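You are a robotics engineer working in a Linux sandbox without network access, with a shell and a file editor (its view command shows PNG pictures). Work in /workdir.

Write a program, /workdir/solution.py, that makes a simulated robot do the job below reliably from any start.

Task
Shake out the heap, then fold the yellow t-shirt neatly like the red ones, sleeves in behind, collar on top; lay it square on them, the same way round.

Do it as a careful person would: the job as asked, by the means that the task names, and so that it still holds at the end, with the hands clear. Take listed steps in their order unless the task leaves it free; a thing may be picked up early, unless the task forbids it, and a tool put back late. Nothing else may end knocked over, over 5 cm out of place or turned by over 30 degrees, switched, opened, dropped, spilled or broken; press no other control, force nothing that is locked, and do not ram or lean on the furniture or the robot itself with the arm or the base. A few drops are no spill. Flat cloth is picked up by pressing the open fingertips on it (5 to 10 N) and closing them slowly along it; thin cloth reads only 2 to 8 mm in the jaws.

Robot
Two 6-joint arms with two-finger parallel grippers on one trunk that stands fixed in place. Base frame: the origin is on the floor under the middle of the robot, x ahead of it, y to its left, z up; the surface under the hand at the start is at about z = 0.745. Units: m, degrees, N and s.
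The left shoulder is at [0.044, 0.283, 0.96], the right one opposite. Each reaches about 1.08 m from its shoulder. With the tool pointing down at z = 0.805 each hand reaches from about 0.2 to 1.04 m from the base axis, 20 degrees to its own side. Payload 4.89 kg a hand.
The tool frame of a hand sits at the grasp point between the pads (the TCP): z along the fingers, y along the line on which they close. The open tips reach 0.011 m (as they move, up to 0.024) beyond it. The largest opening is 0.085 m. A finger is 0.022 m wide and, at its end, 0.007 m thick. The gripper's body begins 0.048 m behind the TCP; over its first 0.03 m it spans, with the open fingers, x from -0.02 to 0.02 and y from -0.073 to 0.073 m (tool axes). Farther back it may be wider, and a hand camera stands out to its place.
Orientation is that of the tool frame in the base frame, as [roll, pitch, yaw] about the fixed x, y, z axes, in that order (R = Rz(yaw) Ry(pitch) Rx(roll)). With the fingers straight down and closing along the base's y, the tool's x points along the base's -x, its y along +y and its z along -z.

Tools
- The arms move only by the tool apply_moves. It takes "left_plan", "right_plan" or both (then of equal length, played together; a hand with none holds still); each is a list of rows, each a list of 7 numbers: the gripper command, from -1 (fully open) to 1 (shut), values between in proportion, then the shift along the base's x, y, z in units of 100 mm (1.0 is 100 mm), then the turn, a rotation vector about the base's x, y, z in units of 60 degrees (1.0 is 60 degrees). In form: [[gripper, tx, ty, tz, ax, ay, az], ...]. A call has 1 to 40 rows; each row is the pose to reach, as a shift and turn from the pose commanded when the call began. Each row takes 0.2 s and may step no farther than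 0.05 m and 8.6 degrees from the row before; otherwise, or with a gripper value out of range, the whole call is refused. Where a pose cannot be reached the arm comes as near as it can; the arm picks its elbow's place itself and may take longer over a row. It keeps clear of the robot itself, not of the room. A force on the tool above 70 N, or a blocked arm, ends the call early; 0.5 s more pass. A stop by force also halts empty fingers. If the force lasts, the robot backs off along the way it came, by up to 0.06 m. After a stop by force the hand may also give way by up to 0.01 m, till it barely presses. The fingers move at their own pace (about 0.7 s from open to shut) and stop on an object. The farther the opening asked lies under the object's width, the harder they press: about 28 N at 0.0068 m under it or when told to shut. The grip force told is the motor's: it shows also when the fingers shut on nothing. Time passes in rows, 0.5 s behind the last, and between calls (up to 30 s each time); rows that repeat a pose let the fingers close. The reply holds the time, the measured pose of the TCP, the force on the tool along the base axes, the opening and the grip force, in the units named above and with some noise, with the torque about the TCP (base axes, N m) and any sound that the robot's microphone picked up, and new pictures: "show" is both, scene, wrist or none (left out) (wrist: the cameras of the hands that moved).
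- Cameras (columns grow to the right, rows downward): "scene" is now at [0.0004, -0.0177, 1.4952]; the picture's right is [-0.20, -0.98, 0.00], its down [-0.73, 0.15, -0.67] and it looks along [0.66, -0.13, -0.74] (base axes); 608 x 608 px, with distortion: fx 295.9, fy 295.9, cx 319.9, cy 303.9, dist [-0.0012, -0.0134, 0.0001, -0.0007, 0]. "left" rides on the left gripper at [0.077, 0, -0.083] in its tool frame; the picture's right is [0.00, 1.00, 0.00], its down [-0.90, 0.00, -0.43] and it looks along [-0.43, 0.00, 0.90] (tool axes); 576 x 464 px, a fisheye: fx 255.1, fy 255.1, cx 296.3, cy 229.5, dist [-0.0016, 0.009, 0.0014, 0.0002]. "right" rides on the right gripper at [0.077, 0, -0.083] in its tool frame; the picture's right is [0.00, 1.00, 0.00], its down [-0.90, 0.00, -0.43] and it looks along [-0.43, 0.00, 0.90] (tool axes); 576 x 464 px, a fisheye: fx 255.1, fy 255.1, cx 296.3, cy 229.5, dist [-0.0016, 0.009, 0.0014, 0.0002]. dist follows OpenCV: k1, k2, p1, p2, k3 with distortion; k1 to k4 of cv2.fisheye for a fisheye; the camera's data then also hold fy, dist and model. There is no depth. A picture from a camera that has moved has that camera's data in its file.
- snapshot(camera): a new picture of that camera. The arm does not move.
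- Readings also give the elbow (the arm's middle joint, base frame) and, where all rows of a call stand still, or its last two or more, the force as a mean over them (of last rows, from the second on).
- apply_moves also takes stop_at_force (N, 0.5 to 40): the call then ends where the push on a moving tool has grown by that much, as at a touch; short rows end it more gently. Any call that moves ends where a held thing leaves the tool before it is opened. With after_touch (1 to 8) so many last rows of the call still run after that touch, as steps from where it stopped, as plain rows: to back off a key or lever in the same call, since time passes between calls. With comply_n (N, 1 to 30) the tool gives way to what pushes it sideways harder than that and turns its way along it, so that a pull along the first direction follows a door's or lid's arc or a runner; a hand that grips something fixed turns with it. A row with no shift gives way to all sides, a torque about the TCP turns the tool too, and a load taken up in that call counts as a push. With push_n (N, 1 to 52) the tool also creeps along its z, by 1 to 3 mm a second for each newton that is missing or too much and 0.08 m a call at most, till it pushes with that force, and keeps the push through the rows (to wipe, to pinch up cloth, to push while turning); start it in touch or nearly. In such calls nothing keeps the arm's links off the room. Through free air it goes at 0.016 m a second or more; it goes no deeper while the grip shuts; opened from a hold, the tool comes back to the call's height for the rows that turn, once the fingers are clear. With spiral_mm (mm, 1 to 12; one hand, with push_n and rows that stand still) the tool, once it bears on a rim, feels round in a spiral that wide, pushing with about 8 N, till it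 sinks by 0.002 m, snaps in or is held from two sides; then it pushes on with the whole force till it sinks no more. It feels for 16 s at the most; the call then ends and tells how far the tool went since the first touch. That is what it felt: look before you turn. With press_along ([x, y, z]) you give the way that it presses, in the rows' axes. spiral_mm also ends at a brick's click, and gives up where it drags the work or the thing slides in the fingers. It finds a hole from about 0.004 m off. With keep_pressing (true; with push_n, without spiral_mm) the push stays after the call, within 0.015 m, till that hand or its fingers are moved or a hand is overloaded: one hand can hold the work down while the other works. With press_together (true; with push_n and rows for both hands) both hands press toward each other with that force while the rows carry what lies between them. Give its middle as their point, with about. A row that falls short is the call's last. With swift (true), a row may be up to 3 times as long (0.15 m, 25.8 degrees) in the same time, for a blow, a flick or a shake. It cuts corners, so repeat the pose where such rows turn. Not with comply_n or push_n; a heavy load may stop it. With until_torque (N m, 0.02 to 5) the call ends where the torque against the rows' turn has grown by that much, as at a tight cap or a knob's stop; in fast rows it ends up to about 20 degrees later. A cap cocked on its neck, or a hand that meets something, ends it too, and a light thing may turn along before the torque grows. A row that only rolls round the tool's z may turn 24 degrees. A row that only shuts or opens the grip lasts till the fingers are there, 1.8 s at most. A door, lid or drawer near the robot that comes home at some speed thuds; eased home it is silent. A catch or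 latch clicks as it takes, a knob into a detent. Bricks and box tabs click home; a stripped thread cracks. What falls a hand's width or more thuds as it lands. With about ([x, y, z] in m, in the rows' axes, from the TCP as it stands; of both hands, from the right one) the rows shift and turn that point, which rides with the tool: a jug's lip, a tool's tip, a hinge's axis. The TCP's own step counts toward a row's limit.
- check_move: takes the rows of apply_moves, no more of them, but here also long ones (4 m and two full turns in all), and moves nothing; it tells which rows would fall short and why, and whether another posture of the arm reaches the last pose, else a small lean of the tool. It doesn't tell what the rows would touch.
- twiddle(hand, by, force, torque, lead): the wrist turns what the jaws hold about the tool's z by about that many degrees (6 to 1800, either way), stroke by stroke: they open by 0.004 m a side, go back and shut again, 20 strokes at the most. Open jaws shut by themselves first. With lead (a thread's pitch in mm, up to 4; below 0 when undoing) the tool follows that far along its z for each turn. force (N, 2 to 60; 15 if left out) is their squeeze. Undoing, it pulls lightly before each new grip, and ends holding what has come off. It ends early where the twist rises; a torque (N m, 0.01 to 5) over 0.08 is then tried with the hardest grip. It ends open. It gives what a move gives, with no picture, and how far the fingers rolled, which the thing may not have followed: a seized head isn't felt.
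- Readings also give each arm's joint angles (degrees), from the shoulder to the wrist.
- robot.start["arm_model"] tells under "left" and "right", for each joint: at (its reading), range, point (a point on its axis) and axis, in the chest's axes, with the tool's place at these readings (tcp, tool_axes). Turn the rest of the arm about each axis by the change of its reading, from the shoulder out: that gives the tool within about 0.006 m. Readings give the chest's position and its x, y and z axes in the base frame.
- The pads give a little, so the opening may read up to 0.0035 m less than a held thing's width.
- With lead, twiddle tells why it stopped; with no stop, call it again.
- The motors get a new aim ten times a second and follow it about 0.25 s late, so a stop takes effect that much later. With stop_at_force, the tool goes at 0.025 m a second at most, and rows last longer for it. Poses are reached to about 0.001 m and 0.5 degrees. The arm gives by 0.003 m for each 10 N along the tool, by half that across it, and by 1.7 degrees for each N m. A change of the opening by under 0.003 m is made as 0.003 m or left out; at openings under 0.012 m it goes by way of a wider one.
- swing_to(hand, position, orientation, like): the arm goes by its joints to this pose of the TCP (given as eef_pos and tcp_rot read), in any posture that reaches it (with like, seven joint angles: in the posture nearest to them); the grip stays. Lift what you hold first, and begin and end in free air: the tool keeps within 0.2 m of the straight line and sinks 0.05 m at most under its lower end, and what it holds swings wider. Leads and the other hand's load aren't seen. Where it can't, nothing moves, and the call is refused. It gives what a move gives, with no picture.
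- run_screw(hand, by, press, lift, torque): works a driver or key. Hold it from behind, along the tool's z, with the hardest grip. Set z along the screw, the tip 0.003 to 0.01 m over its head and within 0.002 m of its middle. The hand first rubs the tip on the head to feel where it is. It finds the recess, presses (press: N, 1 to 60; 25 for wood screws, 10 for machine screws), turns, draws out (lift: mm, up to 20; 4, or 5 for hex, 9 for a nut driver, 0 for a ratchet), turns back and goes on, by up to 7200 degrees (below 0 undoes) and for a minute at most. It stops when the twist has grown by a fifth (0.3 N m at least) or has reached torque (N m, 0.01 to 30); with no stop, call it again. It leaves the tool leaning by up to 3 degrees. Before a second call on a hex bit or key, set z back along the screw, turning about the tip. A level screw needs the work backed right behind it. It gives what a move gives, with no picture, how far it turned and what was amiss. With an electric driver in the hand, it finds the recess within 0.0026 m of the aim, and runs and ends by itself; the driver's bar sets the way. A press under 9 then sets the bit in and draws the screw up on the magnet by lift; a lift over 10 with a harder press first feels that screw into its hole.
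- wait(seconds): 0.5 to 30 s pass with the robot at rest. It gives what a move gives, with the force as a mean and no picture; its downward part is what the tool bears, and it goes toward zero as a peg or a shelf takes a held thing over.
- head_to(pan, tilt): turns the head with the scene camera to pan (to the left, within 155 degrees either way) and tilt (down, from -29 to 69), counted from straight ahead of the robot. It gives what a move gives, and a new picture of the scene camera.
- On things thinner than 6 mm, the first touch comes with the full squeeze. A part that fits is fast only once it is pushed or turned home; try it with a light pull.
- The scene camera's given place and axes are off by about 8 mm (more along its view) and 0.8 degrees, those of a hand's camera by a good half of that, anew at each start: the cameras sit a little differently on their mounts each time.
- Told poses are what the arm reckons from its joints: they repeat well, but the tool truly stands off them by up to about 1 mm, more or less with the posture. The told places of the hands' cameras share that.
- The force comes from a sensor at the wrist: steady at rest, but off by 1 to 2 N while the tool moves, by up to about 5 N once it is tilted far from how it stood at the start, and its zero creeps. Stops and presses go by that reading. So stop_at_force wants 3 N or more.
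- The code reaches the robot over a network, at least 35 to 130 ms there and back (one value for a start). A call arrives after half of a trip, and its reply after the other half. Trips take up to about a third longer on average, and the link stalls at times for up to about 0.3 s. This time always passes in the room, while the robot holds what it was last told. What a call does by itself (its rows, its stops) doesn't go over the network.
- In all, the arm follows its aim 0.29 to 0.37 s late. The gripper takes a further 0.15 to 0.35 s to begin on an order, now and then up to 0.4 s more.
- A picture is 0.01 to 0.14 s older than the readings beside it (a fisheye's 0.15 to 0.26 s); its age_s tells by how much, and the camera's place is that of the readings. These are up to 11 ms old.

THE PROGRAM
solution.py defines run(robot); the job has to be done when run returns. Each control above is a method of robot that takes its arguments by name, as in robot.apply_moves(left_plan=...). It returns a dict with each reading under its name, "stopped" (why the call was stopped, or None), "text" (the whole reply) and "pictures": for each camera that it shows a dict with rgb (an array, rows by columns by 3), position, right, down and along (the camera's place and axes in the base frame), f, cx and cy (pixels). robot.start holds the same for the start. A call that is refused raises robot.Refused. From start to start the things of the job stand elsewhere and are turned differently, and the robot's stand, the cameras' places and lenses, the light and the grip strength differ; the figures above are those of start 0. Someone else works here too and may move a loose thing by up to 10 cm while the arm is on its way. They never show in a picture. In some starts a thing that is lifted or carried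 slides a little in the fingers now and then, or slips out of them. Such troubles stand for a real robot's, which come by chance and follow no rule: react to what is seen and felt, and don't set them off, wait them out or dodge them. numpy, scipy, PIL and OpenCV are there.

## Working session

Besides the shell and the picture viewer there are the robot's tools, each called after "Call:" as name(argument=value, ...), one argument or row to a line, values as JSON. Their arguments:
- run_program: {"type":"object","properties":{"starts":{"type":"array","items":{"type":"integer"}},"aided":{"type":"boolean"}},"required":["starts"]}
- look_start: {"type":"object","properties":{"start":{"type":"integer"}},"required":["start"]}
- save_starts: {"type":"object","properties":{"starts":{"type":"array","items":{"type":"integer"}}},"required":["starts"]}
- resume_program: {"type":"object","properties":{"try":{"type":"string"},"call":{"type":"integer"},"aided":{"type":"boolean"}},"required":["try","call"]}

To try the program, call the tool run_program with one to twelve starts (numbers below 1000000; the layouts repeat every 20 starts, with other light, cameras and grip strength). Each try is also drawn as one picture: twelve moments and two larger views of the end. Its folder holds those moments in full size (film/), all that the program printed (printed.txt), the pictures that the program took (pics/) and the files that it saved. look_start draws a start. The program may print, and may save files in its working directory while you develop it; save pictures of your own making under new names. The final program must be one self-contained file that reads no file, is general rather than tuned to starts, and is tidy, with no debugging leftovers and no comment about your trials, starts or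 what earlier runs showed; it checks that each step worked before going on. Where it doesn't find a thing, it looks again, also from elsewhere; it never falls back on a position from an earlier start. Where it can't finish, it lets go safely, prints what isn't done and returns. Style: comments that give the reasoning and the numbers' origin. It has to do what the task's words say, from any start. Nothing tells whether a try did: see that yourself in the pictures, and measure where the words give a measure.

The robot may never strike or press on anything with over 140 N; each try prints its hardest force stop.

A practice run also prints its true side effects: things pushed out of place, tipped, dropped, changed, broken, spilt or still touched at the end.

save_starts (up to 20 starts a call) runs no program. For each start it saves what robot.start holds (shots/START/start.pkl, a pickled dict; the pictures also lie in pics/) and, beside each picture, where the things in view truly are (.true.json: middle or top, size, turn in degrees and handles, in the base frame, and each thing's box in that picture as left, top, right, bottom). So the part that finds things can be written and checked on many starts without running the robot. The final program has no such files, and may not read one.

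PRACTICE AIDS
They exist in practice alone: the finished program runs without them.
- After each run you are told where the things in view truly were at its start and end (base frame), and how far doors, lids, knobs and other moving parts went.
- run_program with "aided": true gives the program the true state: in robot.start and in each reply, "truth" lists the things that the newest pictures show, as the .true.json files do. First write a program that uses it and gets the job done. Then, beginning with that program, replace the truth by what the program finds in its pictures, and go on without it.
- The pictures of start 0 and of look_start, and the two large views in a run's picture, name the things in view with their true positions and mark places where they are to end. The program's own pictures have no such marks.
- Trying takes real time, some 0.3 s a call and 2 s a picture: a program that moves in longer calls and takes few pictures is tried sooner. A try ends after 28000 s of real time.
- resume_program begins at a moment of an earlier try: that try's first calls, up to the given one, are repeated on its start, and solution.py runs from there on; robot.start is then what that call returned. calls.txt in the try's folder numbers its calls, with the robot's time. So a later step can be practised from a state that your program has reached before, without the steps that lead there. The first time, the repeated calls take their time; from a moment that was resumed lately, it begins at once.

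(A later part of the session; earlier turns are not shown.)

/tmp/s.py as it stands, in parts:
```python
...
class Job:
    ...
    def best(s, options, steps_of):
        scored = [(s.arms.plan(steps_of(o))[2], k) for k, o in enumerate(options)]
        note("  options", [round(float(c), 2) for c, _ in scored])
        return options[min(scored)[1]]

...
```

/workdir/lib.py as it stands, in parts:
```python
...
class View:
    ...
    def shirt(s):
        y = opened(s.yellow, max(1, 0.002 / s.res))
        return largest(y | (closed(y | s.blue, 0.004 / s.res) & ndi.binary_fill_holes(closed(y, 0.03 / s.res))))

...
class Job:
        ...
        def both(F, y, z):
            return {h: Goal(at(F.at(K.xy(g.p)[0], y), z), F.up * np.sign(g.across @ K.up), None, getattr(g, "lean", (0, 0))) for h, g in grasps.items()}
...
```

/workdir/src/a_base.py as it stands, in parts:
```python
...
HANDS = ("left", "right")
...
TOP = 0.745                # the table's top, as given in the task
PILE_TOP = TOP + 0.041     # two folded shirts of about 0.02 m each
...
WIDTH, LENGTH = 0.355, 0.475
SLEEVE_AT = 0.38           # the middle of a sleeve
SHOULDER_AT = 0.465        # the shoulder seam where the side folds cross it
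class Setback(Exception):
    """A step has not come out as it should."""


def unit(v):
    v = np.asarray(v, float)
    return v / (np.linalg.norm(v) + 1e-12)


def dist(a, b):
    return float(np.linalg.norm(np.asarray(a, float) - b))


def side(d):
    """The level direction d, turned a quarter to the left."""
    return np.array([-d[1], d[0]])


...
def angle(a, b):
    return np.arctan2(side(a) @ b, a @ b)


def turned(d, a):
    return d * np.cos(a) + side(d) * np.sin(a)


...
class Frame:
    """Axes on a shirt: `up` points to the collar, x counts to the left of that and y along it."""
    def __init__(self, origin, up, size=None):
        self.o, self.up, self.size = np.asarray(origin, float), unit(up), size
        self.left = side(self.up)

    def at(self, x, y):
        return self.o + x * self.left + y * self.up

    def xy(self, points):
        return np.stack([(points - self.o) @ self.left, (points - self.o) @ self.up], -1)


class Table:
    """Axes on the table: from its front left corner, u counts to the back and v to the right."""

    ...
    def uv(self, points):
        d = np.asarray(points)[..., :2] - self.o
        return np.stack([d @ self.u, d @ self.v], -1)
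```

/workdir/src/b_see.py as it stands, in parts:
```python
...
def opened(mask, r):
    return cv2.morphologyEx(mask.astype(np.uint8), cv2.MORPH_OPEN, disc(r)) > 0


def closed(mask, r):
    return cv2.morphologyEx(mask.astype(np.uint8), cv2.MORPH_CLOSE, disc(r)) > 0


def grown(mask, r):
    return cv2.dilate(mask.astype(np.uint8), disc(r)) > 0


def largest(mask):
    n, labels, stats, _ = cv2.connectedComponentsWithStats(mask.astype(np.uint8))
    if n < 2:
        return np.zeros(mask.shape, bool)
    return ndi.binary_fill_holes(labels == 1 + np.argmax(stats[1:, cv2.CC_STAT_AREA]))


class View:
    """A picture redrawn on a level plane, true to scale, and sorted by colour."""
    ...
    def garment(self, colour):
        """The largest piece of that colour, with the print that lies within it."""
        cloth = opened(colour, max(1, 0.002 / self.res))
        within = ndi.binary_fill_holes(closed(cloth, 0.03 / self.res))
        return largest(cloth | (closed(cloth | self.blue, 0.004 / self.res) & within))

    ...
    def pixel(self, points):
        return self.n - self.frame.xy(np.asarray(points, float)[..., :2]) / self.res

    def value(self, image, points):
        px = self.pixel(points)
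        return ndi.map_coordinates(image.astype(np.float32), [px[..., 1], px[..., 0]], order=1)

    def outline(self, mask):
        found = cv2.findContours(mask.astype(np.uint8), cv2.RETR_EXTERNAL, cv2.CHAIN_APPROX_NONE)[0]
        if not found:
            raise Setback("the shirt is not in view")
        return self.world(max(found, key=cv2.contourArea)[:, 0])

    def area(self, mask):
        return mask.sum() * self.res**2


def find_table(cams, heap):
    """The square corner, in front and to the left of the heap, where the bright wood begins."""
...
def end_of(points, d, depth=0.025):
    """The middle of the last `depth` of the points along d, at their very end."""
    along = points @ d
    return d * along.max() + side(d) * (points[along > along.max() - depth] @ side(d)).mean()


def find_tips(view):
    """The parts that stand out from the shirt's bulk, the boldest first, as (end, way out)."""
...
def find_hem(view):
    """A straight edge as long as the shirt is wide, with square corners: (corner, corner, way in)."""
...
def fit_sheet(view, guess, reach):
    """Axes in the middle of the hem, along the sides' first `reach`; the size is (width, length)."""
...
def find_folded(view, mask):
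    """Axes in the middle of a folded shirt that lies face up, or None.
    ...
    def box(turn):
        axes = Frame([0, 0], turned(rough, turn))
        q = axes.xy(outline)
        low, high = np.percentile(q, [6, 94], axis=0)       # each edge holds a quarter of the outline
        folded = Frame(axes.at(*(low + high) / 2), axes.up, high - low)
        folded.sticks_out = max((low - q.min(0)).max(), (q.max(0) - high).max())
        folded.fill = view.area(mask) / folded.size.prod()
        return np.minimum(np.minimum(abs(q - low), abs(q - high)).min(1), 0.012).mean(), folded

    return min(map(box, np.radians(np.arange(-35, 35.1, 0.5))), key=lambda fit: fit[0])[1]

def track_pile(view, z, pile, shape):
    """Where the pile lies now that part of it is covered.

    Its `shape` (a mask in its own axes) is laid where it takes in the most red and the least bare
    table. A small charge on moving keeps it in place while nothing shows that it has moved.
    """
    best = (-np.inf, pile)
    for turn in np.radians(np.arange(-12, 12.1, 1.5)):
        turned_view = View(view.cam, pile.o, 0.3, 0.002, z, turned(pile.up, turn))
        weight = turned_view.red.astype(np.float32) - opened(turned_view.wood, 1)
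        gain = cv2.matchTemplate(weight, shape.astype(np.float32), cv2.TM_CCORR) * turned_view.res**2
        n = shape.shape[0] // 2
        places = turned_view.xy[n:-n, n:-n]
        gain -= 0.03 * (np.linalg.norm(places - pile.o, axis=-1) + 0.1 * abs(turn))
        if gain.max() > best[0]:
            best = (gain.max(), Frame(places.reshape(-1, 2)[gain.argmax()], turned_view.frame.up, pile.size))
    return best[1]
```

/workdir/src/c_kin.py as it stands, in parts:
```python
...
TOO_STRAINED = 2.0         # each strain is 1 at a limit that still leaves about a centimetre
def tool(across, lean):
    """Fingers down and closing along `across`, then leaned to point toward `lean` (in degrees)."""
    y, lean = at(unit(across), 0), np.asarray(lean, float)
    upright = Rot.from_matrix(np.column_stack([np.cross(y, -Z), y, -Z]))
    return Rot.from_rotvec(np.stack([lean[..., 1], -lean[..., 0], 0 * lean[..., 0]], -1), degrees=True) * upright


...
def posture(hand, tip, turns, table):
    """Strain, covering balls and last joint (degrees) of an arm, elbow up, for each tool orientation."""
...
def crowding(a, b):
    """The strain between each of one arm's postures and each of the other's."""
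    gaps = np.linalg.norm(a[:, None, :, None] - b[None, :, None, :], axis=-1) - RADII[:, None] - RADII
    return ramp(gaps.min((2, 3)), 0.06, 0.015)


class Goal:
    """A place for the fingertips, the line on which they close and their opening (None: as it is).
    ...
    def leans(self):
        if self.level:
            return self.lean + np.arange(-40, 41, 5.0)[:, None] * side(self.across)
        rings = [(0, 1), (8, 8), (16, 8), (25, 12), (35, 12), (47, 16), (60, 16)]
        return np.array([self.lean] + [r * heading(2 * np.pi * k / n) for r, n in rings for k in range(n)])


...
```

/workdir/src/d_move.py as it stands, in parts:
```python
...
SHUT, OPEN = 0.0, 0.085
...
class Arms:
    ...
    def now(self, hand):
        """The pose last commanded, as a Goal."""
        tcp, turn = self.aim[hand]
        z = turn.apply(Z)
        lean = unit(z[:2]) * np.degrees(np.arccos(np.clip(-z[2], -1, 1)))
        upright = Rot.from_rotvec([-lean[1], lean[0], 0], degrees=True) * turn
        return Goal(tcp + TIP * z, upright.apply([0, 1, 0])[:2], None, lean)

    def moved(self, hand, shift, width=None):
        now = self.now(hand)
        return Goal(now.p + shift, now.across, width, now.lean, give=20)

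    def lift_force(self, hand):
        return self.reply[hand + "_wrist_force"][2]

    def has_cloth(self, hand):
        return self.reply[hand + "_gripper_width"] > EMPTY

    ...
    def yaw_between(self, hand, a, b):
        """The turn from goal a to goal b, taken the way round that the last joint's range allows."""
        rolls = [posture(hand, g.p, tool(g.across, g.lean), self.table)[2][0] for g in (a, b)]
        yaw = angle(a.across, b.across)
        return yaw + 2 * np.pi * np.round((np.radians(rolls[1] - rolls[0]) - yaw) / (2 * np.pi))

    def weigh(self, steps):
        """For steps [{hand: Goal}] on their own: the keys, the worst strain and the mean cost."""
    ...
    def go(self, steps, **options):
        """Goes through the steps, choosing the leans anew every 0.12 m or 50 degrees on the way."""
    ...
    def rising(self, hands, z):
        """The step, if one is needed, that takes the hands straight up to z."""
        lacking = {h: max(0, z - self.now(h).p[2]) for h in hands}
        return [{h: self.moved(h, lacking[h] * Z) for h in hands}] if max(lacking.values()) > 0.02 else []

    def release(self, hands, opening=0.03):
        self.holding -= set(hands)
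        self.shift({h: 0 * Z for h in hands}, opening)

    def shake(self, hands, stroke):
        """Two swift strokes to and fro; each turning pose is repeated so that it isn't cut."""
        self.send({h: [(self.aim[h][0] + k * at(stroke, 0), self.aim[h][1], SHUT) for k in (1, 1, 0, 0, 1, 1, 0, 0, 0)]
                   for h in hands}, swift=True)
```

View /workdir/v/a.jpg

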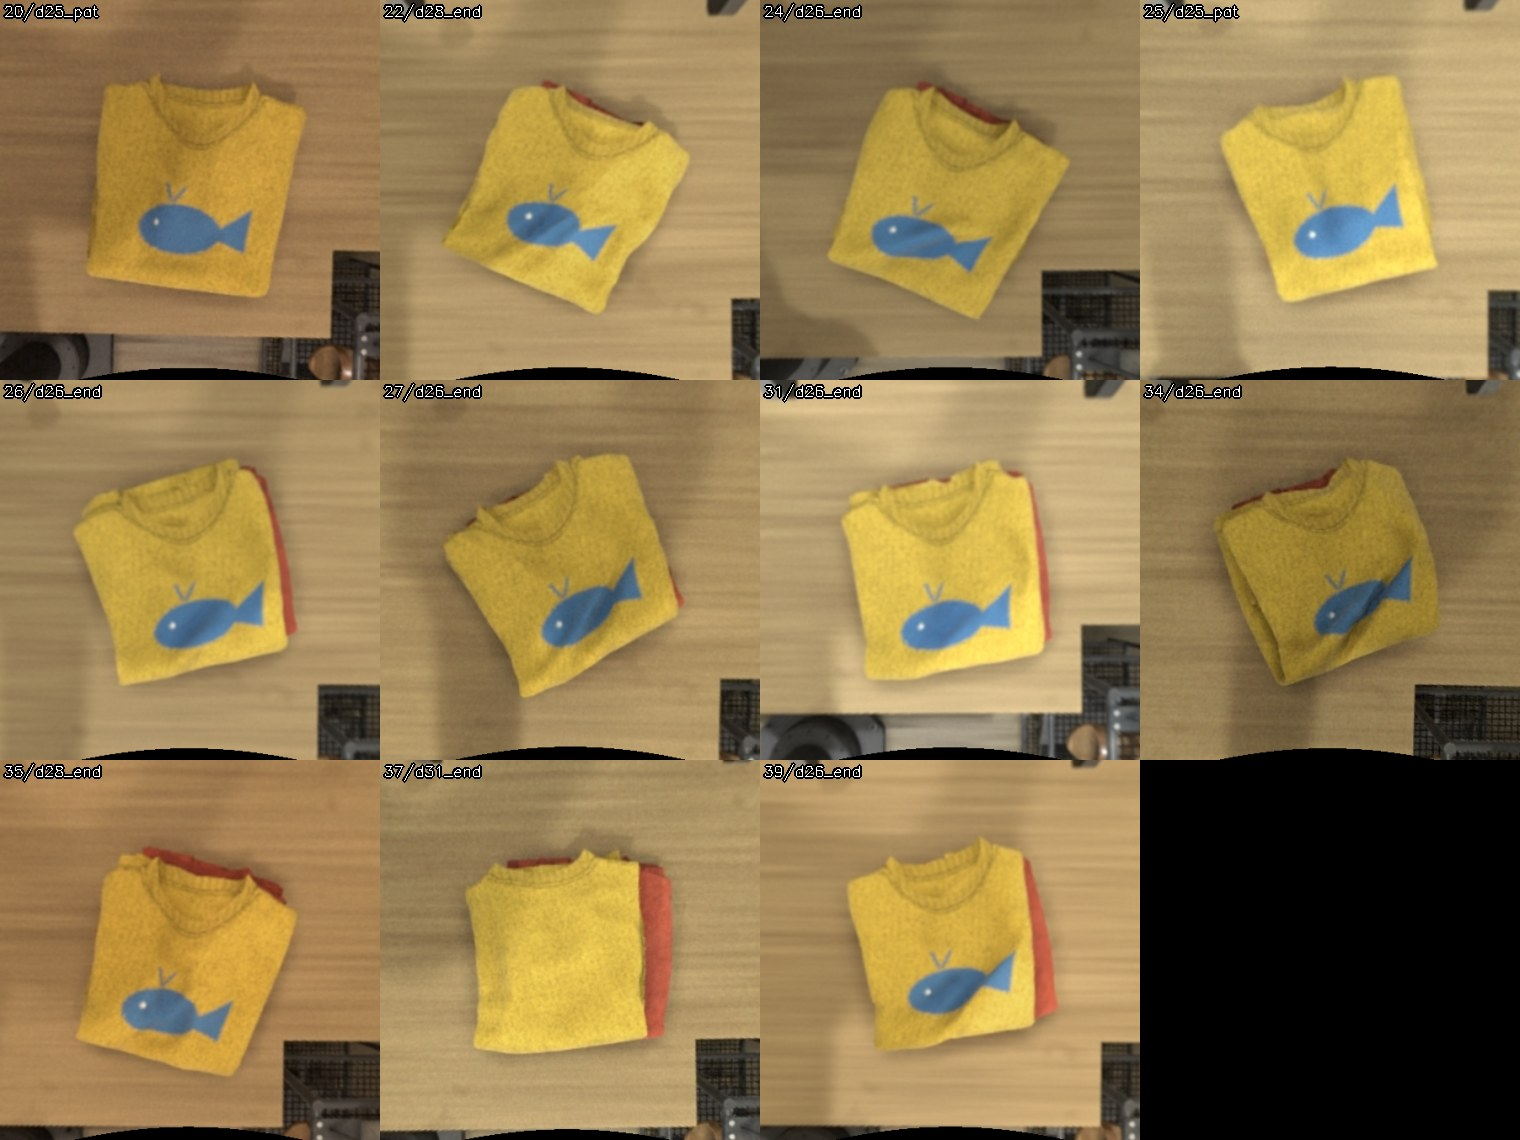

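```bash
cd /workdir && cat > src/e_pinch.py <<'EOF'
# -------------------------------------------------------------------------------------- pinching

HOVER = 0.075              # from this height a hand's camera shows the cloth between the fingers
PRESS = 6.0                # within the 5 to 10 N that the task names for taking up flat cloth


class Grasp:
    """A pinch: the fingertips, `opening` apart along `across`, pressed on a surface at height z.

    The hand's own close view corrects its place, so that the cloth's `edges`, each given as (way
    out, distance), lie that far from it. A `tip` (way out, distance, depth) is an end of the cloth.
    """

    def __init__(self, p, across, opening, edges=(), tip=None, z=TOP, lean=(0, 0)):
        self.p, self.across, self.opening = np.array(p, float), unit(across), opening
        self.edges, self.tip, self.z, self.lean = edges, tip, z, lean

    def facing(self, sign):
        return Grasp(self.p, sign * self.across, self.opening, self.edges, self.tip, self.z, self.lean)

    def goal(self, height):
        return Goal(at(self.p, self.z + height), self.across, self.opening, self.lean, level=True, give=35)

    def touching(self, height):
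        """The goal at which the lowest corner of the leaning fingers is that high over the surface."""
        tilts = np.radians([self.lean @ side(self.across), self.lean @ self.across])
        corner = abs(np.sin(tilts)) @ [0.009, self.opening / 2 + 0.005]
        return Goal(at(self.p, self.z + corner + height), self.across, None, self.lean)

    def aim(self, cam):
        view = View(cam, self.p, 0.1, 0.001, self.z + 0.004)
        cloth = closed(opened(view.yellow, 2), 3)
        was = self.p.copy()  #dbg
        if self.tip:
            out, inset, depth = self.tip
            x, y = np.moveaxis(Frame(self.p + inset * out, out).xy(view.xy), -1, 0)
            end = largest(cloth & (abs(x) < 0.05) & (abs(y) < 0.045))
            if not end.any() or y[end].max() > 0.04:
                dbg_view("aimfail", view, cloth, [was])  #dbg
                raise Setback("the cloth is not where it was")
            self.p = end_of(view.xy[end], out, depth) - inset * out
        for n, (out, inset) in enumerate(self.edges):
            # A band is followed outward; it keeps 0.015 m farther off the edges still to be found.
            band = Frame(self.p + inset * out - 0.015 * sum(later for later, _ in self.edges[n + 1:]), out)
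            ys = np.arange(-0.035, 0.04, 0.001)
            covered = view.value(cloth, band.at(np.linspace(-0.008, 0.008, 7)[:, None], ys[:, None, None])).mean(1) > 0.5
            if not covered.any() or covered[-4:].any():
                dbg_view("aimfail", view, cloth, [was])  #dbg
                raise Setback("the cloth is not where it was")
            self.p = self.p + out * ys[covered][-1]
        dbg_view("aim", view, cloth, [was, self.p]); note("  aim", self.p - was)  #dbg
        return self.p


class Hands(Arms):
    """Takes up cloth with one hand or both."""

    def choose(self, options, then=lambda grasps: []):
        """Of options [{hand: Grasp}], each either way round, the grasps with which the pinch and
        the steps then(grasps) come easiest, and their worst strain."""
        rated = []
        for option in options:
            for signs in itertools.product((1, -1), repeat=len(option)):
                grasps = {h: g.facing(sign) for (h, g), sign in zip(option.items(), signs)}
                keys, strain, cost = self.weigh([{h: g.goal(z) for h, g in grasps.items()} for z in (HOVER, 0)] + then(grasps))
                turning = sum(abs(self.yaw_between(h, self.now(h), keys[0][h])) for h in grasps)
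                rated.append((strain + cost + 0.03 * turning, grasps, strain))
                rated[-1][1][next(iter(grasps))].keys = keys  #dbg
        dbg_choice(self, min(rated, key=lambda rating: rating[0]))  #dbg
        return min(rated, key=lambda rating: rating[0])[1:]

    def pinch(self, grasps):
        (key,), strain, _ = self.weigh([{h: g.goal(0) for h, g in grasps.items()}])
        if strain > TOO_STRAINED:
            raise Setback("the cloth lies out of reach")
        above = {h: Goal(g.p + HOVER * Z, g.across, g.width, g.lean, give=20) for h, g in key.items()}
        self.go(self.rising(grasps, TOP + HOVER) + [above], show="wrist")
        free = {h: self.lift_force(h) for h in grasps}
        for h, g in grasps.items():
            g.lean = key[h].lean
            g.aim(self.reply["pictures"][h])
        self.run([{h: g.touching(0.03) for h, g in grasps.items()}])
        self.run([{h: g.touching(z) for h, g in grasps.items()} for z in (0.008, 0)], stop_at_force=PRESS + 2)
        for _ in range(6):
            lacking = {h: PRESS - (self.lift_force(h) - free[h]) for h in grasps}
            if max(map(abs, lacking.values())) < 2.5:
                break
            # The arm gives by 0.003 m for each 10 N, and the cloth a little more.
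            self.shift({h: -Z * np.clip(0.0004 * force, -0.005, 0.003) for h, force in lacking.items()})
        self.shift({h: 0 * Z for h in grasps}, SHUT)
        self.holding |= {h for h in grasps if self.has_cloth(h)}
        if not self.holding >= set(grasps):
            raise Setback("a pinch caught no cloth")

    def lay_down(self, sweeps, opening):
        """Lets go, then strokes the cloth that the pinches had gathered out flat again."""
        self.release(sweeps, opening)
        self.go([{h: self.moved(h, sweep) for h, sweep in sweeps.items()}])

    def tauten(self, most):
        """Parts the hands till the cloth between them pulls, eases it by 0.014 m, and gives their gap."""
        line = self.now("right").p - self.now("left").p
        out = unit(line) * (most - np.linalg.norm(line)) / 2
        self.shift({"left": -out, "right": out}, stop_at_force=3.5)
        if self.reply["stopped"]:
            self.shift({"left": 0.007 * unit(line), "right": -0.007 * unit(line)})
        return dist(self.now("right").p, self.now("left").p)


def abreast(middle, line, gap, z, across):
    """Goals for both hands, `gap` apart on a line that runs from the left to the right one."""
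    return {h: Goal(at(middle + k * line * gap / 2, z), across[h]) for h, k in zip(HANDS, (-1, 1))}


def either_hand(grasps):
    return [dict(zip(HANDS, grasps)), dict(zip(HANDS, grasps[::-1]))]


def corner_grasps(axes, outline, end, opening, inset, z):
    """Grasps at both corners of the collar end (1) or the other end (-1) of a folded shirt."""
    grasps, out = [], end * axes.up
    for k in (1, -1):
        x, y = (axes.xy(outline) * [k, end]).T
        corner_x = np.median(x[(x > 0.05) & (y > y.max() - 0.09) & (y < y.max() - 0.05)]) - 0.018
        corner_y = y[abs(x - corner_x) < 0.006].max() - inset
        grasps.append(Grasp(axes.at(k * corner_x, end * corner_y), out, opening, [(k * axes.left, 0.018), (out, inset)], z=z))
    return grasps


EOF
cat > src/f_job.py <<'EOF'
# --------------------------------------------------------------------------------------- the job

# Where the side folds lie from the shirt's middle. The packet is to be as wide as the red ones
# (0.215 m); its shoulders widen a little when it hangs, so there the folds lie farther in.
FOLD_AT_HEM, FOLD_AT_SLEEVE = 0.106, 0.102
SHORT_OF_HEM = 0.018       # the shoulders are laid so far short of the hem; the collar makes that up
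TOW_PUSH = 0.0  #dbg
TOW_LIFT = 0.0  #dbg
ASIDE = 0.0  #dbg


class Job:
    """The steps of the work. Each first looks whether the shirt is as that step needs it."""

    def __init__(self, robot):
        self.robot, self.hands = robot, Hands(robot)
        self.table = self.pile = self.pile_shape = self.sheet = None
        self.place = None              # where the shirt was last seen or left
        self.bias = np.zeros(2)        # by how much the right hand's camera misplaces things
        self.last_look = (None, None, None)
        self.rounds = 0                # how often the shirt has been lifted by a tip
        self.wider = 0.0               # added to the pinches while a step is being repeated

    # ---- looking

    def spot(self, colour, cams=()):
        """The rough place of the yellow or the red cloth, and the pictures; the head turns till it shows."""
        turns = (self.robot.head_to(pan=pan, tilt=45)["pictures"]["scene"] for pan in (-15, -50, 25, -85))
        for cam in itertools.chain(cams, turns):
            view = View(cam, [0.65, -0.15], 0.8, 0.004, TOP + 0.03)
            cloth = view.garment(getattr(view, colour))
            if view.area(cloth) > 0.008:           # a third of the heap
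                return view.xy[cloth].mean(0), cam
        raise Setback(f"no {colour} shirt is in view")

    def parked(self, hand):
        return Goal(at(self.table.at(0.15, -0.12 if hand == "left" else 0.6), 1.07), -self.table.v, OPEN)

    def look(self, centre, z, across=None):
        """A view from the right hand, high enough to show the whole shirt between and before the fingers."""
        reply, place, cam = self.last_look
        if reply is not self.hands.reply or across is not None or dist(place, centre) > 0.04:
            across = -self.table.v if across is None else across
            above = Goal(at(centre - 0.03 * side(across), TOP + 0.375), across, OPEN, give=15)
            self.hands.go(self.hands.rising(HANDS, PILE_TOP + 0.1) + [{"left": self.parked("left"), "right": above}], show="wrist")
            cam = self.hands.reply["pictures"]["right"]
            cam = dict(cam, position=cam["position"] - at(self.bias, 0))
            self.last_look = self.hands.reply, centre, cam
        return View(cam, centre, 0.42, 0.002, z, self.table.u)

    def look_at_shirt(self, z=TOP + 0.003):
        for _ in range(4):
            view = self.look(self.place, z)
            if view.area(view.shirt) < 0.005:
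                self.place = self.spot("yellow")[0]
            elif dist(view.xy[view.shirt].mean(0), self.place) > 0.08:
                self.place = view.xy[view.shirt].mean(0)
            else:
                dbg_view(self.step, view, None); dbg_truth(self.hands, self.step)  #dbg
                return view
        raise Setback("the yellow shirt is not to be seen from above")

    def look_at_pile(self, place, across=None):
        for _ in range(3):
            view = self.look(place, PILE_TOP - 0.006, across)      # the height of its rounded edges
            red = view.garment(view.red)
            pile = find_folded(view, red)
            if pile and dist(pile.o, place) < 0.06:
                dbg_view("pile", view, red); note("pile", pile.o, pile.up, pile.size, pile.print_at)  #dbg
                return pile, view.cam
            place = view.xy[red].mean(0) if red.any() else self.spot("red")[0]
        raise Setback("the pile of red shirts is not to be made out")

    def survey(self):
        pictures = self.robot.start["pictures"]
        cams = [pictures[name] for name in ("scene", "right", "left")]
        self.place, cam = self.spot("yellow", cams)
        self.table = self.hands.table = find_table(cams + [cam] * all(cam is not c for c in cams), self.place)
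        if self.table is None:
            raise Setback("the table is not to be made out")
        note("table", self.table.o, np.degrees(self.table.yaw))  #dbg
        # The camera's error turns with the hand. So the pile truly lies halfway between where two
        # opposite views show it, and their difference gives the error in the usual view.
        self.bias = np.zeros(2)
        one = self.look_at_pile(self.spot("red", cams)[0], self.table.u)[0]
        other = self.look_at_pile(one.o, -self.table.u)[0]
        self.pile = Frame((one.o + other.o) / 2, one.up + other.up, one.size)
        if dist(one.o, other.o) < 0.04:                            # else the pile has been moved meanwhile
            self.bias = side(one.o - other.o) / 2
        view = self.look_at_shirt(TOP + 0.02)
        self.table = self.hands.table = find_table([view.cam], self.place) or self.table
        note("table", self.table.o, np.degrees(self.table.yaw), "bias", self.bias, "pile", self.pile.o)  #dbg

    def surface(self, p):
        return PILE_TOP if (abs(self.pile.xy(p)) < self.pile.size / 2).all() else TOP

    def site(self, u, aside=0.0):
        """A point on the middle line of the free end of the table, between its edge and the pile."""
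        free = self.table.uv(self.pile.corners())[:, 1].min()
        return self.table.at(u, np.clip(free - 0.24, 0.18, 0.23) + aside)

    # ---- shaking out

    def shake_out(self):
        """Lifts and spreads the shirt till its hem shows."""
        view = self.look_at_shirt(TOP + 0.02)
        self.unfold(view, find_tips(view))
        for _ in range(3):
            view = self.look_at_shirt()
            if find_hem(view):
                return
            self.unfold(view, find_tips(view))

    def unfold(self, view, tips):
        hands, table = self.hands, self.table
        grasps = []
        for end, out in tips:
            # On the pile both fingers have to stand well on the yellow cloth.
            inset = 0.018 if self.surface(end - 0.03 * out) == TOP else 0.045
            p = end - inset * out
            if table.uv(p).min() > 0.02 and view.value(grown(view.green, 0.03 / view.res), p[None])[0] < 0.5:
                grasps.append(Grasp(p, side(out), 0.05, tip=(out, inset, 0.025), z=self.surface(p) + 0.002))
        if not grasps:                             # no tip lies free on the table: take the middle
            middle = view.xy[np.unravel_index(ndi.distance_transform_edt(view.shirt).argmax(), view.shirt.shape)]
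            grasps = [Grasp(middle, table.v, 0.06, z=self.surface(middle) + 0.005)]
        grasp = hands.choose([{"right": grasps[self.rounds // 2 % len(grasps)]}])[0]["right"]
        hands.pinch({"right": grasp})
        self.rounds += 1
        self.place = self.site(0.25)

        def right_hand(p, height):
            return {"right": Goal(at(p, TOP + height), grasp.across)}

        # By a sleeve the shirt hangs 0.55 m long. Drawn to the right as it is lowered, it trails its other end.
        hands.go([right_hand(grasp.p, 0.15), right_hand(self.site(0.25, -0.03), 0.33), right_hand(self.site(0.25, -0.05), 0.57)])
        hands.shake(["right"], -0.08 * table.u)
        hands.go([right_hand(self.site(0.25, -0.12), 0.53), right_hand(self.site(0.25, 0.22), 0.28)])
        view = self.look_from_left(self.site(0.25, -0.15), 0.185, table.u, 0.27)
        end = end_of(view.xy[view.shirt], -table.v, 0.008)
        hands.pinch(hands.choose([{"left": Grasp(end + 0.014 * table.v, table.u, 0.036 + self.wider, tip=(-table.v, 0.014, 0.008))}])[0])
        self.spread()
        hands.release(["left"])
        view = self.look_from_left(self.site(0.25, -0.11), 0.285, -table.v, 0.42)
        if not find_hem(view):
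            # The hands had two corners across the shirt; the corner that hung down lies next to the right hand's.
            cloth, out = view.xy[view.shirt], unit(table.u - 0.5 * table.v)
            end = end_of(cloth[cloth @ table.u > (cloth @ table.u).max() - 0.06], out)
            hands.pinch(hands.choose([{"left": Grasp(end - 0.02 * out, side(out), 0.045, tip=(out, 0.02, 0.02))}])[0])
            self.spread()
        hands.release(sorted(hands.holding))

    def look_from_left(self, p, height, across, half):
        """A view from the left hand, while the right one holds the shirt."""
        self.hands.go(self.hands.rising(["left"], TOP + 0.11) + [{"left": Goal(at(p, TOP + height), across, OPEN)}], show="wrist")
        view = View(self.hands.reply["pictures"]["left"], p + 0.07 * self.table.v, half, 0.002, TOP + 0.004)
        dbg_view("left", view, view.shirt); dbg_truth(self.hands, "left")  #dbg
        if not view.shirt.any():
            raise Setback("the shirt's free end is not in view")
        return view

    def spread(self):
        """Stretches the shirt between the hands, shakes it, and lays it out toward the robot."""
        hands, table = self.hands, self.table
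        across = {h: hands.now(h).across for h in HANDS}

        def held(u, height, gap):
            return abreast(self.site(u, -0.01), table.v, gap, TOP + height, across)

        gap = min(dist(hands.now("left").p, hands.now("right").p) - 0.03, 0.44)
        hands.go([held(0.27, 0.2, gap), held(0.28, 0.4, gap)])
        gap = hands.tauten(0.52)                   # the span of the sleeves
        note("gap", gap)  #dbg
        hands.shake(HANDS, -0.1 * table.u)
        last = held(0.11, 0.032, gap)
        last["right"].p[2] = PILE_TOP + 0.02       # it may end over the pile's edge
        hands.go([held(0.38, 0.36, gap), held(0.16, 0.11, gap), last])

    # ---- laying flat

    def lay_flat(self):
        """Lays the shirt out by its hem; should it come face up, it is turned by its left sleeve."""
        for _ in range(3):
            view = self.look_at_shirt()
            hem = find_hem(view)
            if not hem:
                raise Spoilt("the hem does not show")
            self.lay_by_hem(view, *hem)
            view = self.look_at_shirt()
            if view.area(view.blue & view.shirt) < 0.001:
                return self.check_flat(view)
            cloth = view.xy[view.shirt]
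            sleeve = cloth[self.table.uv(cloth)[:, 0] < self.table.uv(self.place)[0] - 0.05]
            self.unfold(view, [(end_of(sleeve, -self.table.v), -self.table.v)])
        raise Spoilt("the shirt keeps coming face up")

    def lay_steps(self, grasps, inward, hem_u):
        table, line = self.table, grasps["right"].p - grasps["left"].p
        gap = np.linalg.norm(line) - 0.015         # each pinch gathers some of the hem

        def held(u, height):
            return abreast(self.site(u), table.v, gap, TOP + height, {h: table.v * np.sign(g.across @ line) for h, g in grasps.items()})

        lift = abreast(grasps["left"].p + line / 2 + 0.02 * inward, unit(line), gap, TOP + 0.08, {h: g.across for h, g in grasps.items()})
        # The collar touches down near the table's front edge, but not nearer to the robot than the
        # arms can hold it; then the hands sink by as much as they advance.
        near = max(hem_u - LENGTH, (0.24 - self.site(0)[0]) / table.u[0])
        return [lift, held(0.25, 0.28), held(0.22, LENGTH + 0.06), held(near, LENGTH + 0.03), held(near, LENGTH),
                held(hem_u - 0.035, 0.037), held(hem_u, 0.007)]

    def lay_by_hem(self, view, a, b, inward):
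        hands, table = self.hands, self.table
        if (b - a) @ table.v < 0:
            a, b = b, a
        line, opening = unit(b - a), 0.035 + self.wider
        inset = opening / 2 - 0.003                # the outer finger stands on the cloth's very edge
        corners = {h: Grasp(corner - inset * out + 0.012 * inward, line, opening, [(out, inset), (-inward, 0.012)])
                   for h, corner, out in (("left", a, -line), ("right", b, line))}
        # The hem goes as far back as the arms and the green heap behind it allow.
        green = table.uv(view.xy[opened(view.green, 3)])
        room = green[abs(green[:, 1] - table.uv(self.site(0))[1]) < WIDTH / 2 + 0.02, 0].min(initial=1.0)
        for hem_u in np.arange(np.clip(room - 0.03, 0.44, 0.49), 0.39, -0.015):
            grasps, strain = hands.choose([corners], lambda grasps: self.lay_steps(grasps, inward, hem_u))
            if strain < 1:
                break
        note("  lay", room, hem_u)  #dbg
        hands.pinch(grasps)
        self.place = self.site(hem_u + 0.012 - LENGTH / 2)
        steps = self.lay_steps(grasps, inward, hem_u)
        hands.go(steps[:3])
        hands.shake(HANDS, -0.1 * table.u)
        hands.go(steps[3:])
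        hands.lay_down({"left": at(-0.03 * table.v, -0.002), "right": at(0.03 * table.v, -0.002)}, 0.025)

    def check_flat(self, view):
        hem = find_hem(view)
        if not hem or hem[2] @ self.table.u > -0.9:
            raise Spoilt("the shirt has not come down flat")
        self.sheet = fit_sheet(view, Frame((hem[0] + hem[1]) / 2, hem[2]), 0.24)
        note("flat", self.sheet.o, self.sheet.up, self.sheet.size, view.area(view.shirt))  #dbg
        if (abs(self.sheet.size - [WIDTH, LENGTH]) > 0.03).any() or view.area(view.shirt) < 0.9 * WIDTH * LENGTH:
            raise Spoilt("the shirt has not come down flat")

    # ---- folding

    def fold_right_side(self):
        view = self.fold_side(1)
        # The fold shifts the shirt a little, so its middle is taken anew from the side still open.
        half = fit_sheet(view, self.sheet, 0.24)
        self.sheet = Frame(half.at((self.sheet.size[0] - half.size[0]) / 2, 0), half.up, self.sheet.size)
        note("refit", self.sheet.o, self.sheet.up, half.size)  #dbg

    def fold_left_side(self):
        self.fold_side(-1)

    def fold_side(self, k):
        """Folds in what lies beyond the fold line at the sleeve and at the hem: both at once if
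        the hands can, else one after the other."""
        hands, out = self.hands, k * self.sheet.left
        opening = 0.035 + self.wider
        inset = opening / 2 - 0.003

        def then(grasps):
            return self.side_steps(k, grasps)

        for _ in range(5):
            view = self.look_at_shirt()
            x, y = (self.sheet.xy(view.outline(view.shirt)) * [k, 1]).T
            hem_at = np.median(y[(x > 0.07) & (y < 0.03)].tolist() or [0]) + 0.02
            reach = [(x[abs(y - height) < 0.008].max(initial=0), height) for height in (SLEEVE_AT, hem_at)]
            note("  side", k, np.array(reach))  #dbg
            spots = [Grasp(self.sheet.at(k * (far - inset), height), out, opening, [(out, inset)])
                     for far, height in reach if far > FOLD_AT_HEM + 0.03]
            if not spots:
                return view
            grasps, strain = hands.choose(either_hand(spots), then) if len(spots) == 2 else (None, np.inf)
            if strain > TOO_STRAINED:
                grasps = hands.choose([{h: spots[0]} for h in HANDS], then)[0]
                hands.go([{h: self.parked(h) for h in HANDS if h not in grasps}])
            hands.pinch(grasps)
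            hands.go(then(grasps), step=0.03)
            hands.lay_down({h: at(-0.04 * out, -0.002) for h in grasps}, 0.02)
        raise Spoilt("a side does not stay folded")

    def side_steps(self, k, grasps):
        """Half a circle about the fold line, flattened by a fifth so that the cloth stays slack."""
        steps = [{} for _ in range(6)]
        for h, g in grasps.items():
            x, y = self.sheet.xy(g.p)
            line = FOLD_AT_SLEEVE if y > LENGTH / 2 else FOLD_AT_HEM
            radius = k * x - g.opening / 2 - line
            for step, t in zip(steps, np.arange(1, 7) / 6):
                p = self.sheet.at(k * (line + radius * np.cos(np.pi * t) + 0.006 * t), y)
                step[h] = Goal(at(p, TOP + 0.002 + 0.012 * t + 0.8 * radius * np.sin(np.pi * t)), g.across)
        return steps

    def look_at_strip(self):
        view = self.look_at_shirt()
        strip = fit_sheet(view, self.sheet, LENGTH - 0.07)
        x, y = strip.xy(view.outline(view.shirt)).T
        widths = np.array([np.ptp(x[abs(y - height) < 0.01]) for height in np.linspace(0.025, strip.size[1] - 0.06, 8)])
        note("strip", strip.o, strip.up, strip.size, widths, abs(x).max())  #dbg
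        if abs(widths - self.pile.size[0]).max() > 0.028 or abs(strip.size[1] - LENGTH) > 0.04:
            raise Spoilt("the sides are not folded in straight")
        self.sheet = strip
        return view

    def fold_in_half(self):
        hands = self.hands
        view = self.look_at_strip()
        room = min(self.table.uv(self.sheet.at(x, SHOULDER_AT))[0] for x in (-0.09, 0.09))
        if room < 0.01:                            # the outer fingers need the table under them
            self.tug(0.03 - room)
            view = self.look_at_strip()
        strip, opening = self.sheet, 0.04 + self.wider
        shoulders = corner_grasps(strip, view.outline(view.shirt), 1, opening, opening / 2, TOP + 0.001)
        grasps = hands.choose(either_hand(shoulders), lambda grasps: self.half_steps(grasps, 0.1)[3:])[0]
        hands.pinch(grasps)
        pull = min((0, 0.05, 0.1, 0.15), key=lambda pull: sum(hands.weigh(self.half_steps(grasps, pull))[1:]) + 2 * pull)
        note("  pull", pull)  #dbg
        steps = self.half_steps(grasps, pull)
        self.place = strip.at(0, pull + LENGTH / 4)
        hands.go(steps[:6], step=0.035, show="wrist")
        for h in HANDS:                            # the hem is now in view: aim at where it lies
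            end = steps[-1][h].p[:2].copy()
            shift = Grasp(end, strip.up, 0, [(-strip.up, opening + SHORT_OF_HEM)]).aim(hands.reply["pictures"][h]) - end
            for step in steps[6:]:
                step[h].p[:2] += shift
        hands.go(steps[6:], step=0.03)
        hands.lay_down({h: at(-0.04 * strip.up, 0) for h in HANDS}, 0.022)

    def tug(self, far):
        """Draws the folded strip back by the middle of its hem."""
        back = -self.sheet.up
        grasps = self.hands.choose([{"right": Grasp(self.sheet.at(0, 0.015), back, 0.036, [(back, 0.015)])}])[0]
        self.hands.pinch(grasps)
        self.hands.go([{"right": self.hands.moved("right", at(t * far * back, z))} for t, z in ((0.2, 0.012), (1, 0.007))], step=0.02)
        self.hands.lay_down({"right": at(0.03 * back, 0)}, 0.025)
        self.sheet.o = self.sheet.o + far * back
        self.place = self.place + far * back

    def half_steps(self, grasps, pull):
        """The shoulders go up, over, and down on the hem. Where that lies too far for the arms,
        they first go higher, which draws the whole strip nearer by `pull`."""
        steps = [{} for _ in range(8)]
        for h, g in grasps.items():
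            x, y = self.sheet.xy(g.p)
            start, end = y - g.opening / 2 + pull, g.opening + SHORT_OF_HEM + pull
            radius = (start - end) / 2
            for step, a in zip(steps, np.radians([20, 45, 70, 90, 110, 135, 160, 180])):
                along = end + radius * (1 + np.cos(a))
                over = max(0, along - y - 0.3 * pull)
                height = 0.004 + 0.016 * a / np.pi + 0.7 * radius * np.sin(a) + 1.2 * over
                step[h] = Goal(at(self.sheet.at(x, along - over), TOP + height), g.across)
        return steps

    # ---- stacking

    def check_packet(self, view, slack):
        """The folded shirt, if it is like the red ones; `slack` allows for its lying askew or draped."""
        packet = find_folded(view, view.shirt)
        if packet is None:
            raise Spoilt("the shirt is no packet with the print on top")
        note("packet", packet.o, np.degrees(angle(self.pile.up, packet.up)), packet.size, "out", packet.sticks_out, "fill", packet.fill, "print", packet.print_at)  #dbg
        if (abs(packet.size - self.pile.size).max() > 0.025 + slack or packet.sticks_out > 0.015 + slack
                or packet.fill < 0.9 - 2 * slack or abs(packet.print_at - self.pile.print_at).max() > 0.03 + slack):
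            raise Spoilt("the shirt is not folded neatly")
        return packet

    def carry(self):
        hands = self.hands
        view = self.look_at_shirt(TOP + 0.012)
        if dist(self.place, self.pile.o) < 0.25:
            return
        packet = self.check_packet(view, 0.003)
        self.pile, cam = self.look_at_pile(self.pile.o)
        close = View(cam, self.pile.o, 0.14, 0.002, PILE_TOP - 0.006, self.pile.up)
        self.pile_shape = close.garment(close.red)
        opening = 0.04 + self.wider
        corners = dict(zip(HANDS, corner_grasps(packet, view.outline(view.shirt), -1, opening, opening / 2 - 0.003, TOP + 0.002)))
        landing = self.landing(packet, corners)
        note("  landing", self.pile.xy(landing.o))  #dbg
        grasps = hands.choose([corners], lambda grasps: self.carry_steps(packet, landing, grasps))[0]
        hands.pinch(grasps)
        steps = self.carry_steps(packet, landing, grasps)
        hands.go(steps[:4], step=0.035)
        self.place = landing.o
        hands.go(steps[4:], step=0.025)
        hands.lay_down({h: at(-0.03 * landing.up, 0.012) for h in HANDS}, 0.025)

    def carry_steps(self, packet, landing, grasps):
        """The packet is peeled up by its fold, hangs, touches down with its collar at the landing's
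        far edge and is laid toward the near one."""
        opening = grasps["left"].opening
        hang = packet.size[1] - opening + 0.008

        def held(axes, y, z):
            return {h: Goal(at(axes.at(packet.xy(g.p)[0], y), z), axes.up * np.sign(g.across @ packet.up), None, g.lean)
                    for h, g in grasps.items()}

        start, high = (opening - packet.size[1]) / 2, PILE_TOP + hang
        far, near = self.pile.size[1] / 2 + 0.01, -self.pile.size[1] / 2 + opening - 0.012
        low = max(self.surface(landing.at(x, 0)) for x in (-0.09, 0.09)) - PILE_TOP
        return [held(packet, start + 0.02, TOP + 0.07), held(packet, start + 0.1, TOP + hang - 0.03), held(packet, start + 0.15, high + 0.02),
                held(landing, far, high + 0.02), held(landing, far - 0.005, high + low - 0.005), held(landing, far - 0.06, high + low - 0.06),
                held(landing, near + 0.04, PILE_TOP + low + 0.065), held(landing, near, PILE_TOP + low + 0.014)]

    def landing(self, packet, corners):
        """The place nearest to the pile, and turned like it, where both hands can lay the packet.

        It lies to the pile's left or before it, within the 14 degrees that a tow can steer; a place
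        in between takes two tows, and so counts as farther.
        """
        ways = sorted((far * (1.5 if turn == 45 else 1), turn, far) for far in np.arange(0, 0.4, 0.015) for turn in (0, 14, 45, 76))
        ways = [w for w in ways if w[2] >= ASIDE and (not ASIDE or w[1] == 0)]  #dbg
        for _, turn, far in ways:
            place = Frame(self.pile.o + far * turned(self.pile.left, np.radians(turn)), self.pile.up, self.pile.size)
            if far > 0 and self.table.uv(place.corners())[:, 0].min() < 0:
                continue
            for signs in itertools.product((1, -1), repeat=2):
                grasps = {h: g.facing(sign) for (h, g), sign in zip(corners.items(), signs)}
                if self.hands.weigh(self.carry_steps(packet, place, grasps)[3::2])[1] < 0.7:
                    return place
        raise Setback("both hands cannot come near the pile")

    def square_up(self):
        """Tows the packet till its edges lie on the pile's."""
        for tows in range(5):
            view = self.look(self.pile.o, PILE_TOP + 0.015)
            self.pile.o, self.pile.up = track_pile(view.cam, PILE_TOP - 0.006, self.pile, self.pile_shape)
            dbg_view("stack", view, None, lines=[self.pile.corners()]); dbg_truth(self.hands, "stack"); note("tracked", self.pile.o, self.pile.up)  #dbg
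            if view.area(view.shirt) > 0.03 and dist(view.xy[view.shirt].mean(0), self.pile.o) > 0.2:
                view = View(view.cam, view.xy[view.shirt].mean(0), 0.25, 0.002, TOP + 0.015)
            packet = self.check_packet(view, 0.03)
            self.place = packet.o
            off = abs(self.pile.xy(packet.corners()) - self.pile.xy(self.pile.corners())).max()
            note("  off", off, self.pile.xy(packet.o))  #dbg
            # The task allows 0.025 m. A tow is worth it only for a shift that it can mend.
            if off < 0.018 or abs(self.pile.xy(packet.o)).max() < 0.012 or tows == 4:
                break
            self.tow(packet)
        self.check_packet(view, 0.003)
        if off > 0.027:
            raise Spoilt("the shirt does not lie square on the pile")

    def tow(self, packet):
        """Draws the packet along one of its axes by the middle of the edge that leads."""
        hands, pile = self.hands, self.pile
        opening = 0.05 + self.wider
        inset = opening / 2 - 0.006
        way = packet.xy(pile.o)
        axis = np.argmax(abs(way))
        far, out = abs(way[axis]), (packet.left, packet.up)[axis] * np.sign(way[axis])
        turn, arm = angle(packet.up, pile.up), packet.size[axis] / 2 - inset
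        drift = np.clip((pile.o - packet.o) @ side(out), -0.25 * far, 0.25 * far)
        # The packet turns as the line of pull misses its middle; 0.0088 m2 is its radius of gyration, squared.
        aside = np.clip((drift * arm - 0.0088 * turn) / far, -0.03, 0.03)
        hitch = packet.o + arm * out + aside * side(out)
        # Leaned inward, the outer finger reaches lower and gets under all the layers.
        z = self.surface(hitch + out * opening / 2) - 0.001
        grasp = hands.choose([{"right": Grasp(hitch, out, opening, [(out, inset)], z=z, lean=-12 * out)}])[0]["right"]
        hands.pinch({"right": grasp})
        reach = max(packet.size[axis], pile.size[axis]) / 2 - inset - 0.004
        end = packet.o + far * out + drift * side(out) + turned(reach * out + aside * side(out), turn)
        end += out * ((pile.o - end) @ turned(out, turn) + reach)
        # The higher the hitch, the less the packet drags on the red shirt under it.
        lift = np.clip(0.02 + 0.35 * far, 0.025, 0.07)
        lift += TOW_LIFT  #dbg
        note("  tow", way, np.degrees(turn), drift, aside, lift, end - grasp.p)  #dbg

        def towed(t, height):
            return {"right": Goal(at(grasp.p + t * (end - grasp.p), PILE_TOP + height), turned(grasp.across, t * turn), None, grasp.lean)}

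        steps = [towed(0, 0.015), towed(0.2, lift), towed(0.75, lift), towed(1, 0.018)]
        if TOW_PUSH: steps[3:] = [towed(1 + TOW_PUSH / far, 0.025), towed(1, 0.015)]  #dbg
        hands.go(steps, step=0.015)
        hands.lay_down({"right": at(0.035 * turned(out, turn), 0.008)}, 0.03)

    # ---- the whole

    def let_go(self):
        """Puts down what the hands still hold, over the free end of the table, and raises them."""
        hands = self.hands
        try:
            held = sorted(hands.holding)
            if held and max(hands.now(h).p[2] for h in held) > TOP + 0.15:
                middle = np.mean([hands.now(h).p for h in held], 0)
                if len(held) == 1:
                    free, = set(HANDS) - set(held)
                    hands.go(hands.rising([free], TOP + 0.15) + [{free: self.parked(free)}])
                self.place = self.site(0.25)
                stations = at(self.site(0.33), max(middle[2], TOP + 0.35)), at(self.site(0.17), TOP + 0.07)
                hands.go([{h: hands.moved(h, p - middle) for h in held} for p in stations])
        except Setback as setback:
            print("While putting the shirt down:", setback)
        try:
            hands.release(HANDS, 0.04)
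            hands.shift({h: max(0.01, PILE_TOP + 0.12 - hands.now(h).p[2]) * Z for h in HANDS})
        except Setback as setback:
            print("While letting go:", setback)

    def work(self):
        steps = [self.survey, self.shake_out, self.lay_flat, self.fold_right_side, self.fold_left_side,
                 self.fold_in_half, self.carry, self.square_up]
        done = repeats = setbacks = 0
        while done < len(steps) and setbacks < 12:
            self.wider = 0.005 * min(repeats, 2)
            self.step = steps[done].__name__; note("STEP", self.step, self.hands.reply["clock"])  #dbg
            try:
                steps[done]()
                done, repeats = done + 1, 0
            except Setback as setback:
                print(f"{steps[done].__name__}: {setback}")
                note("SETBACK", self.step, setback)  #dbg
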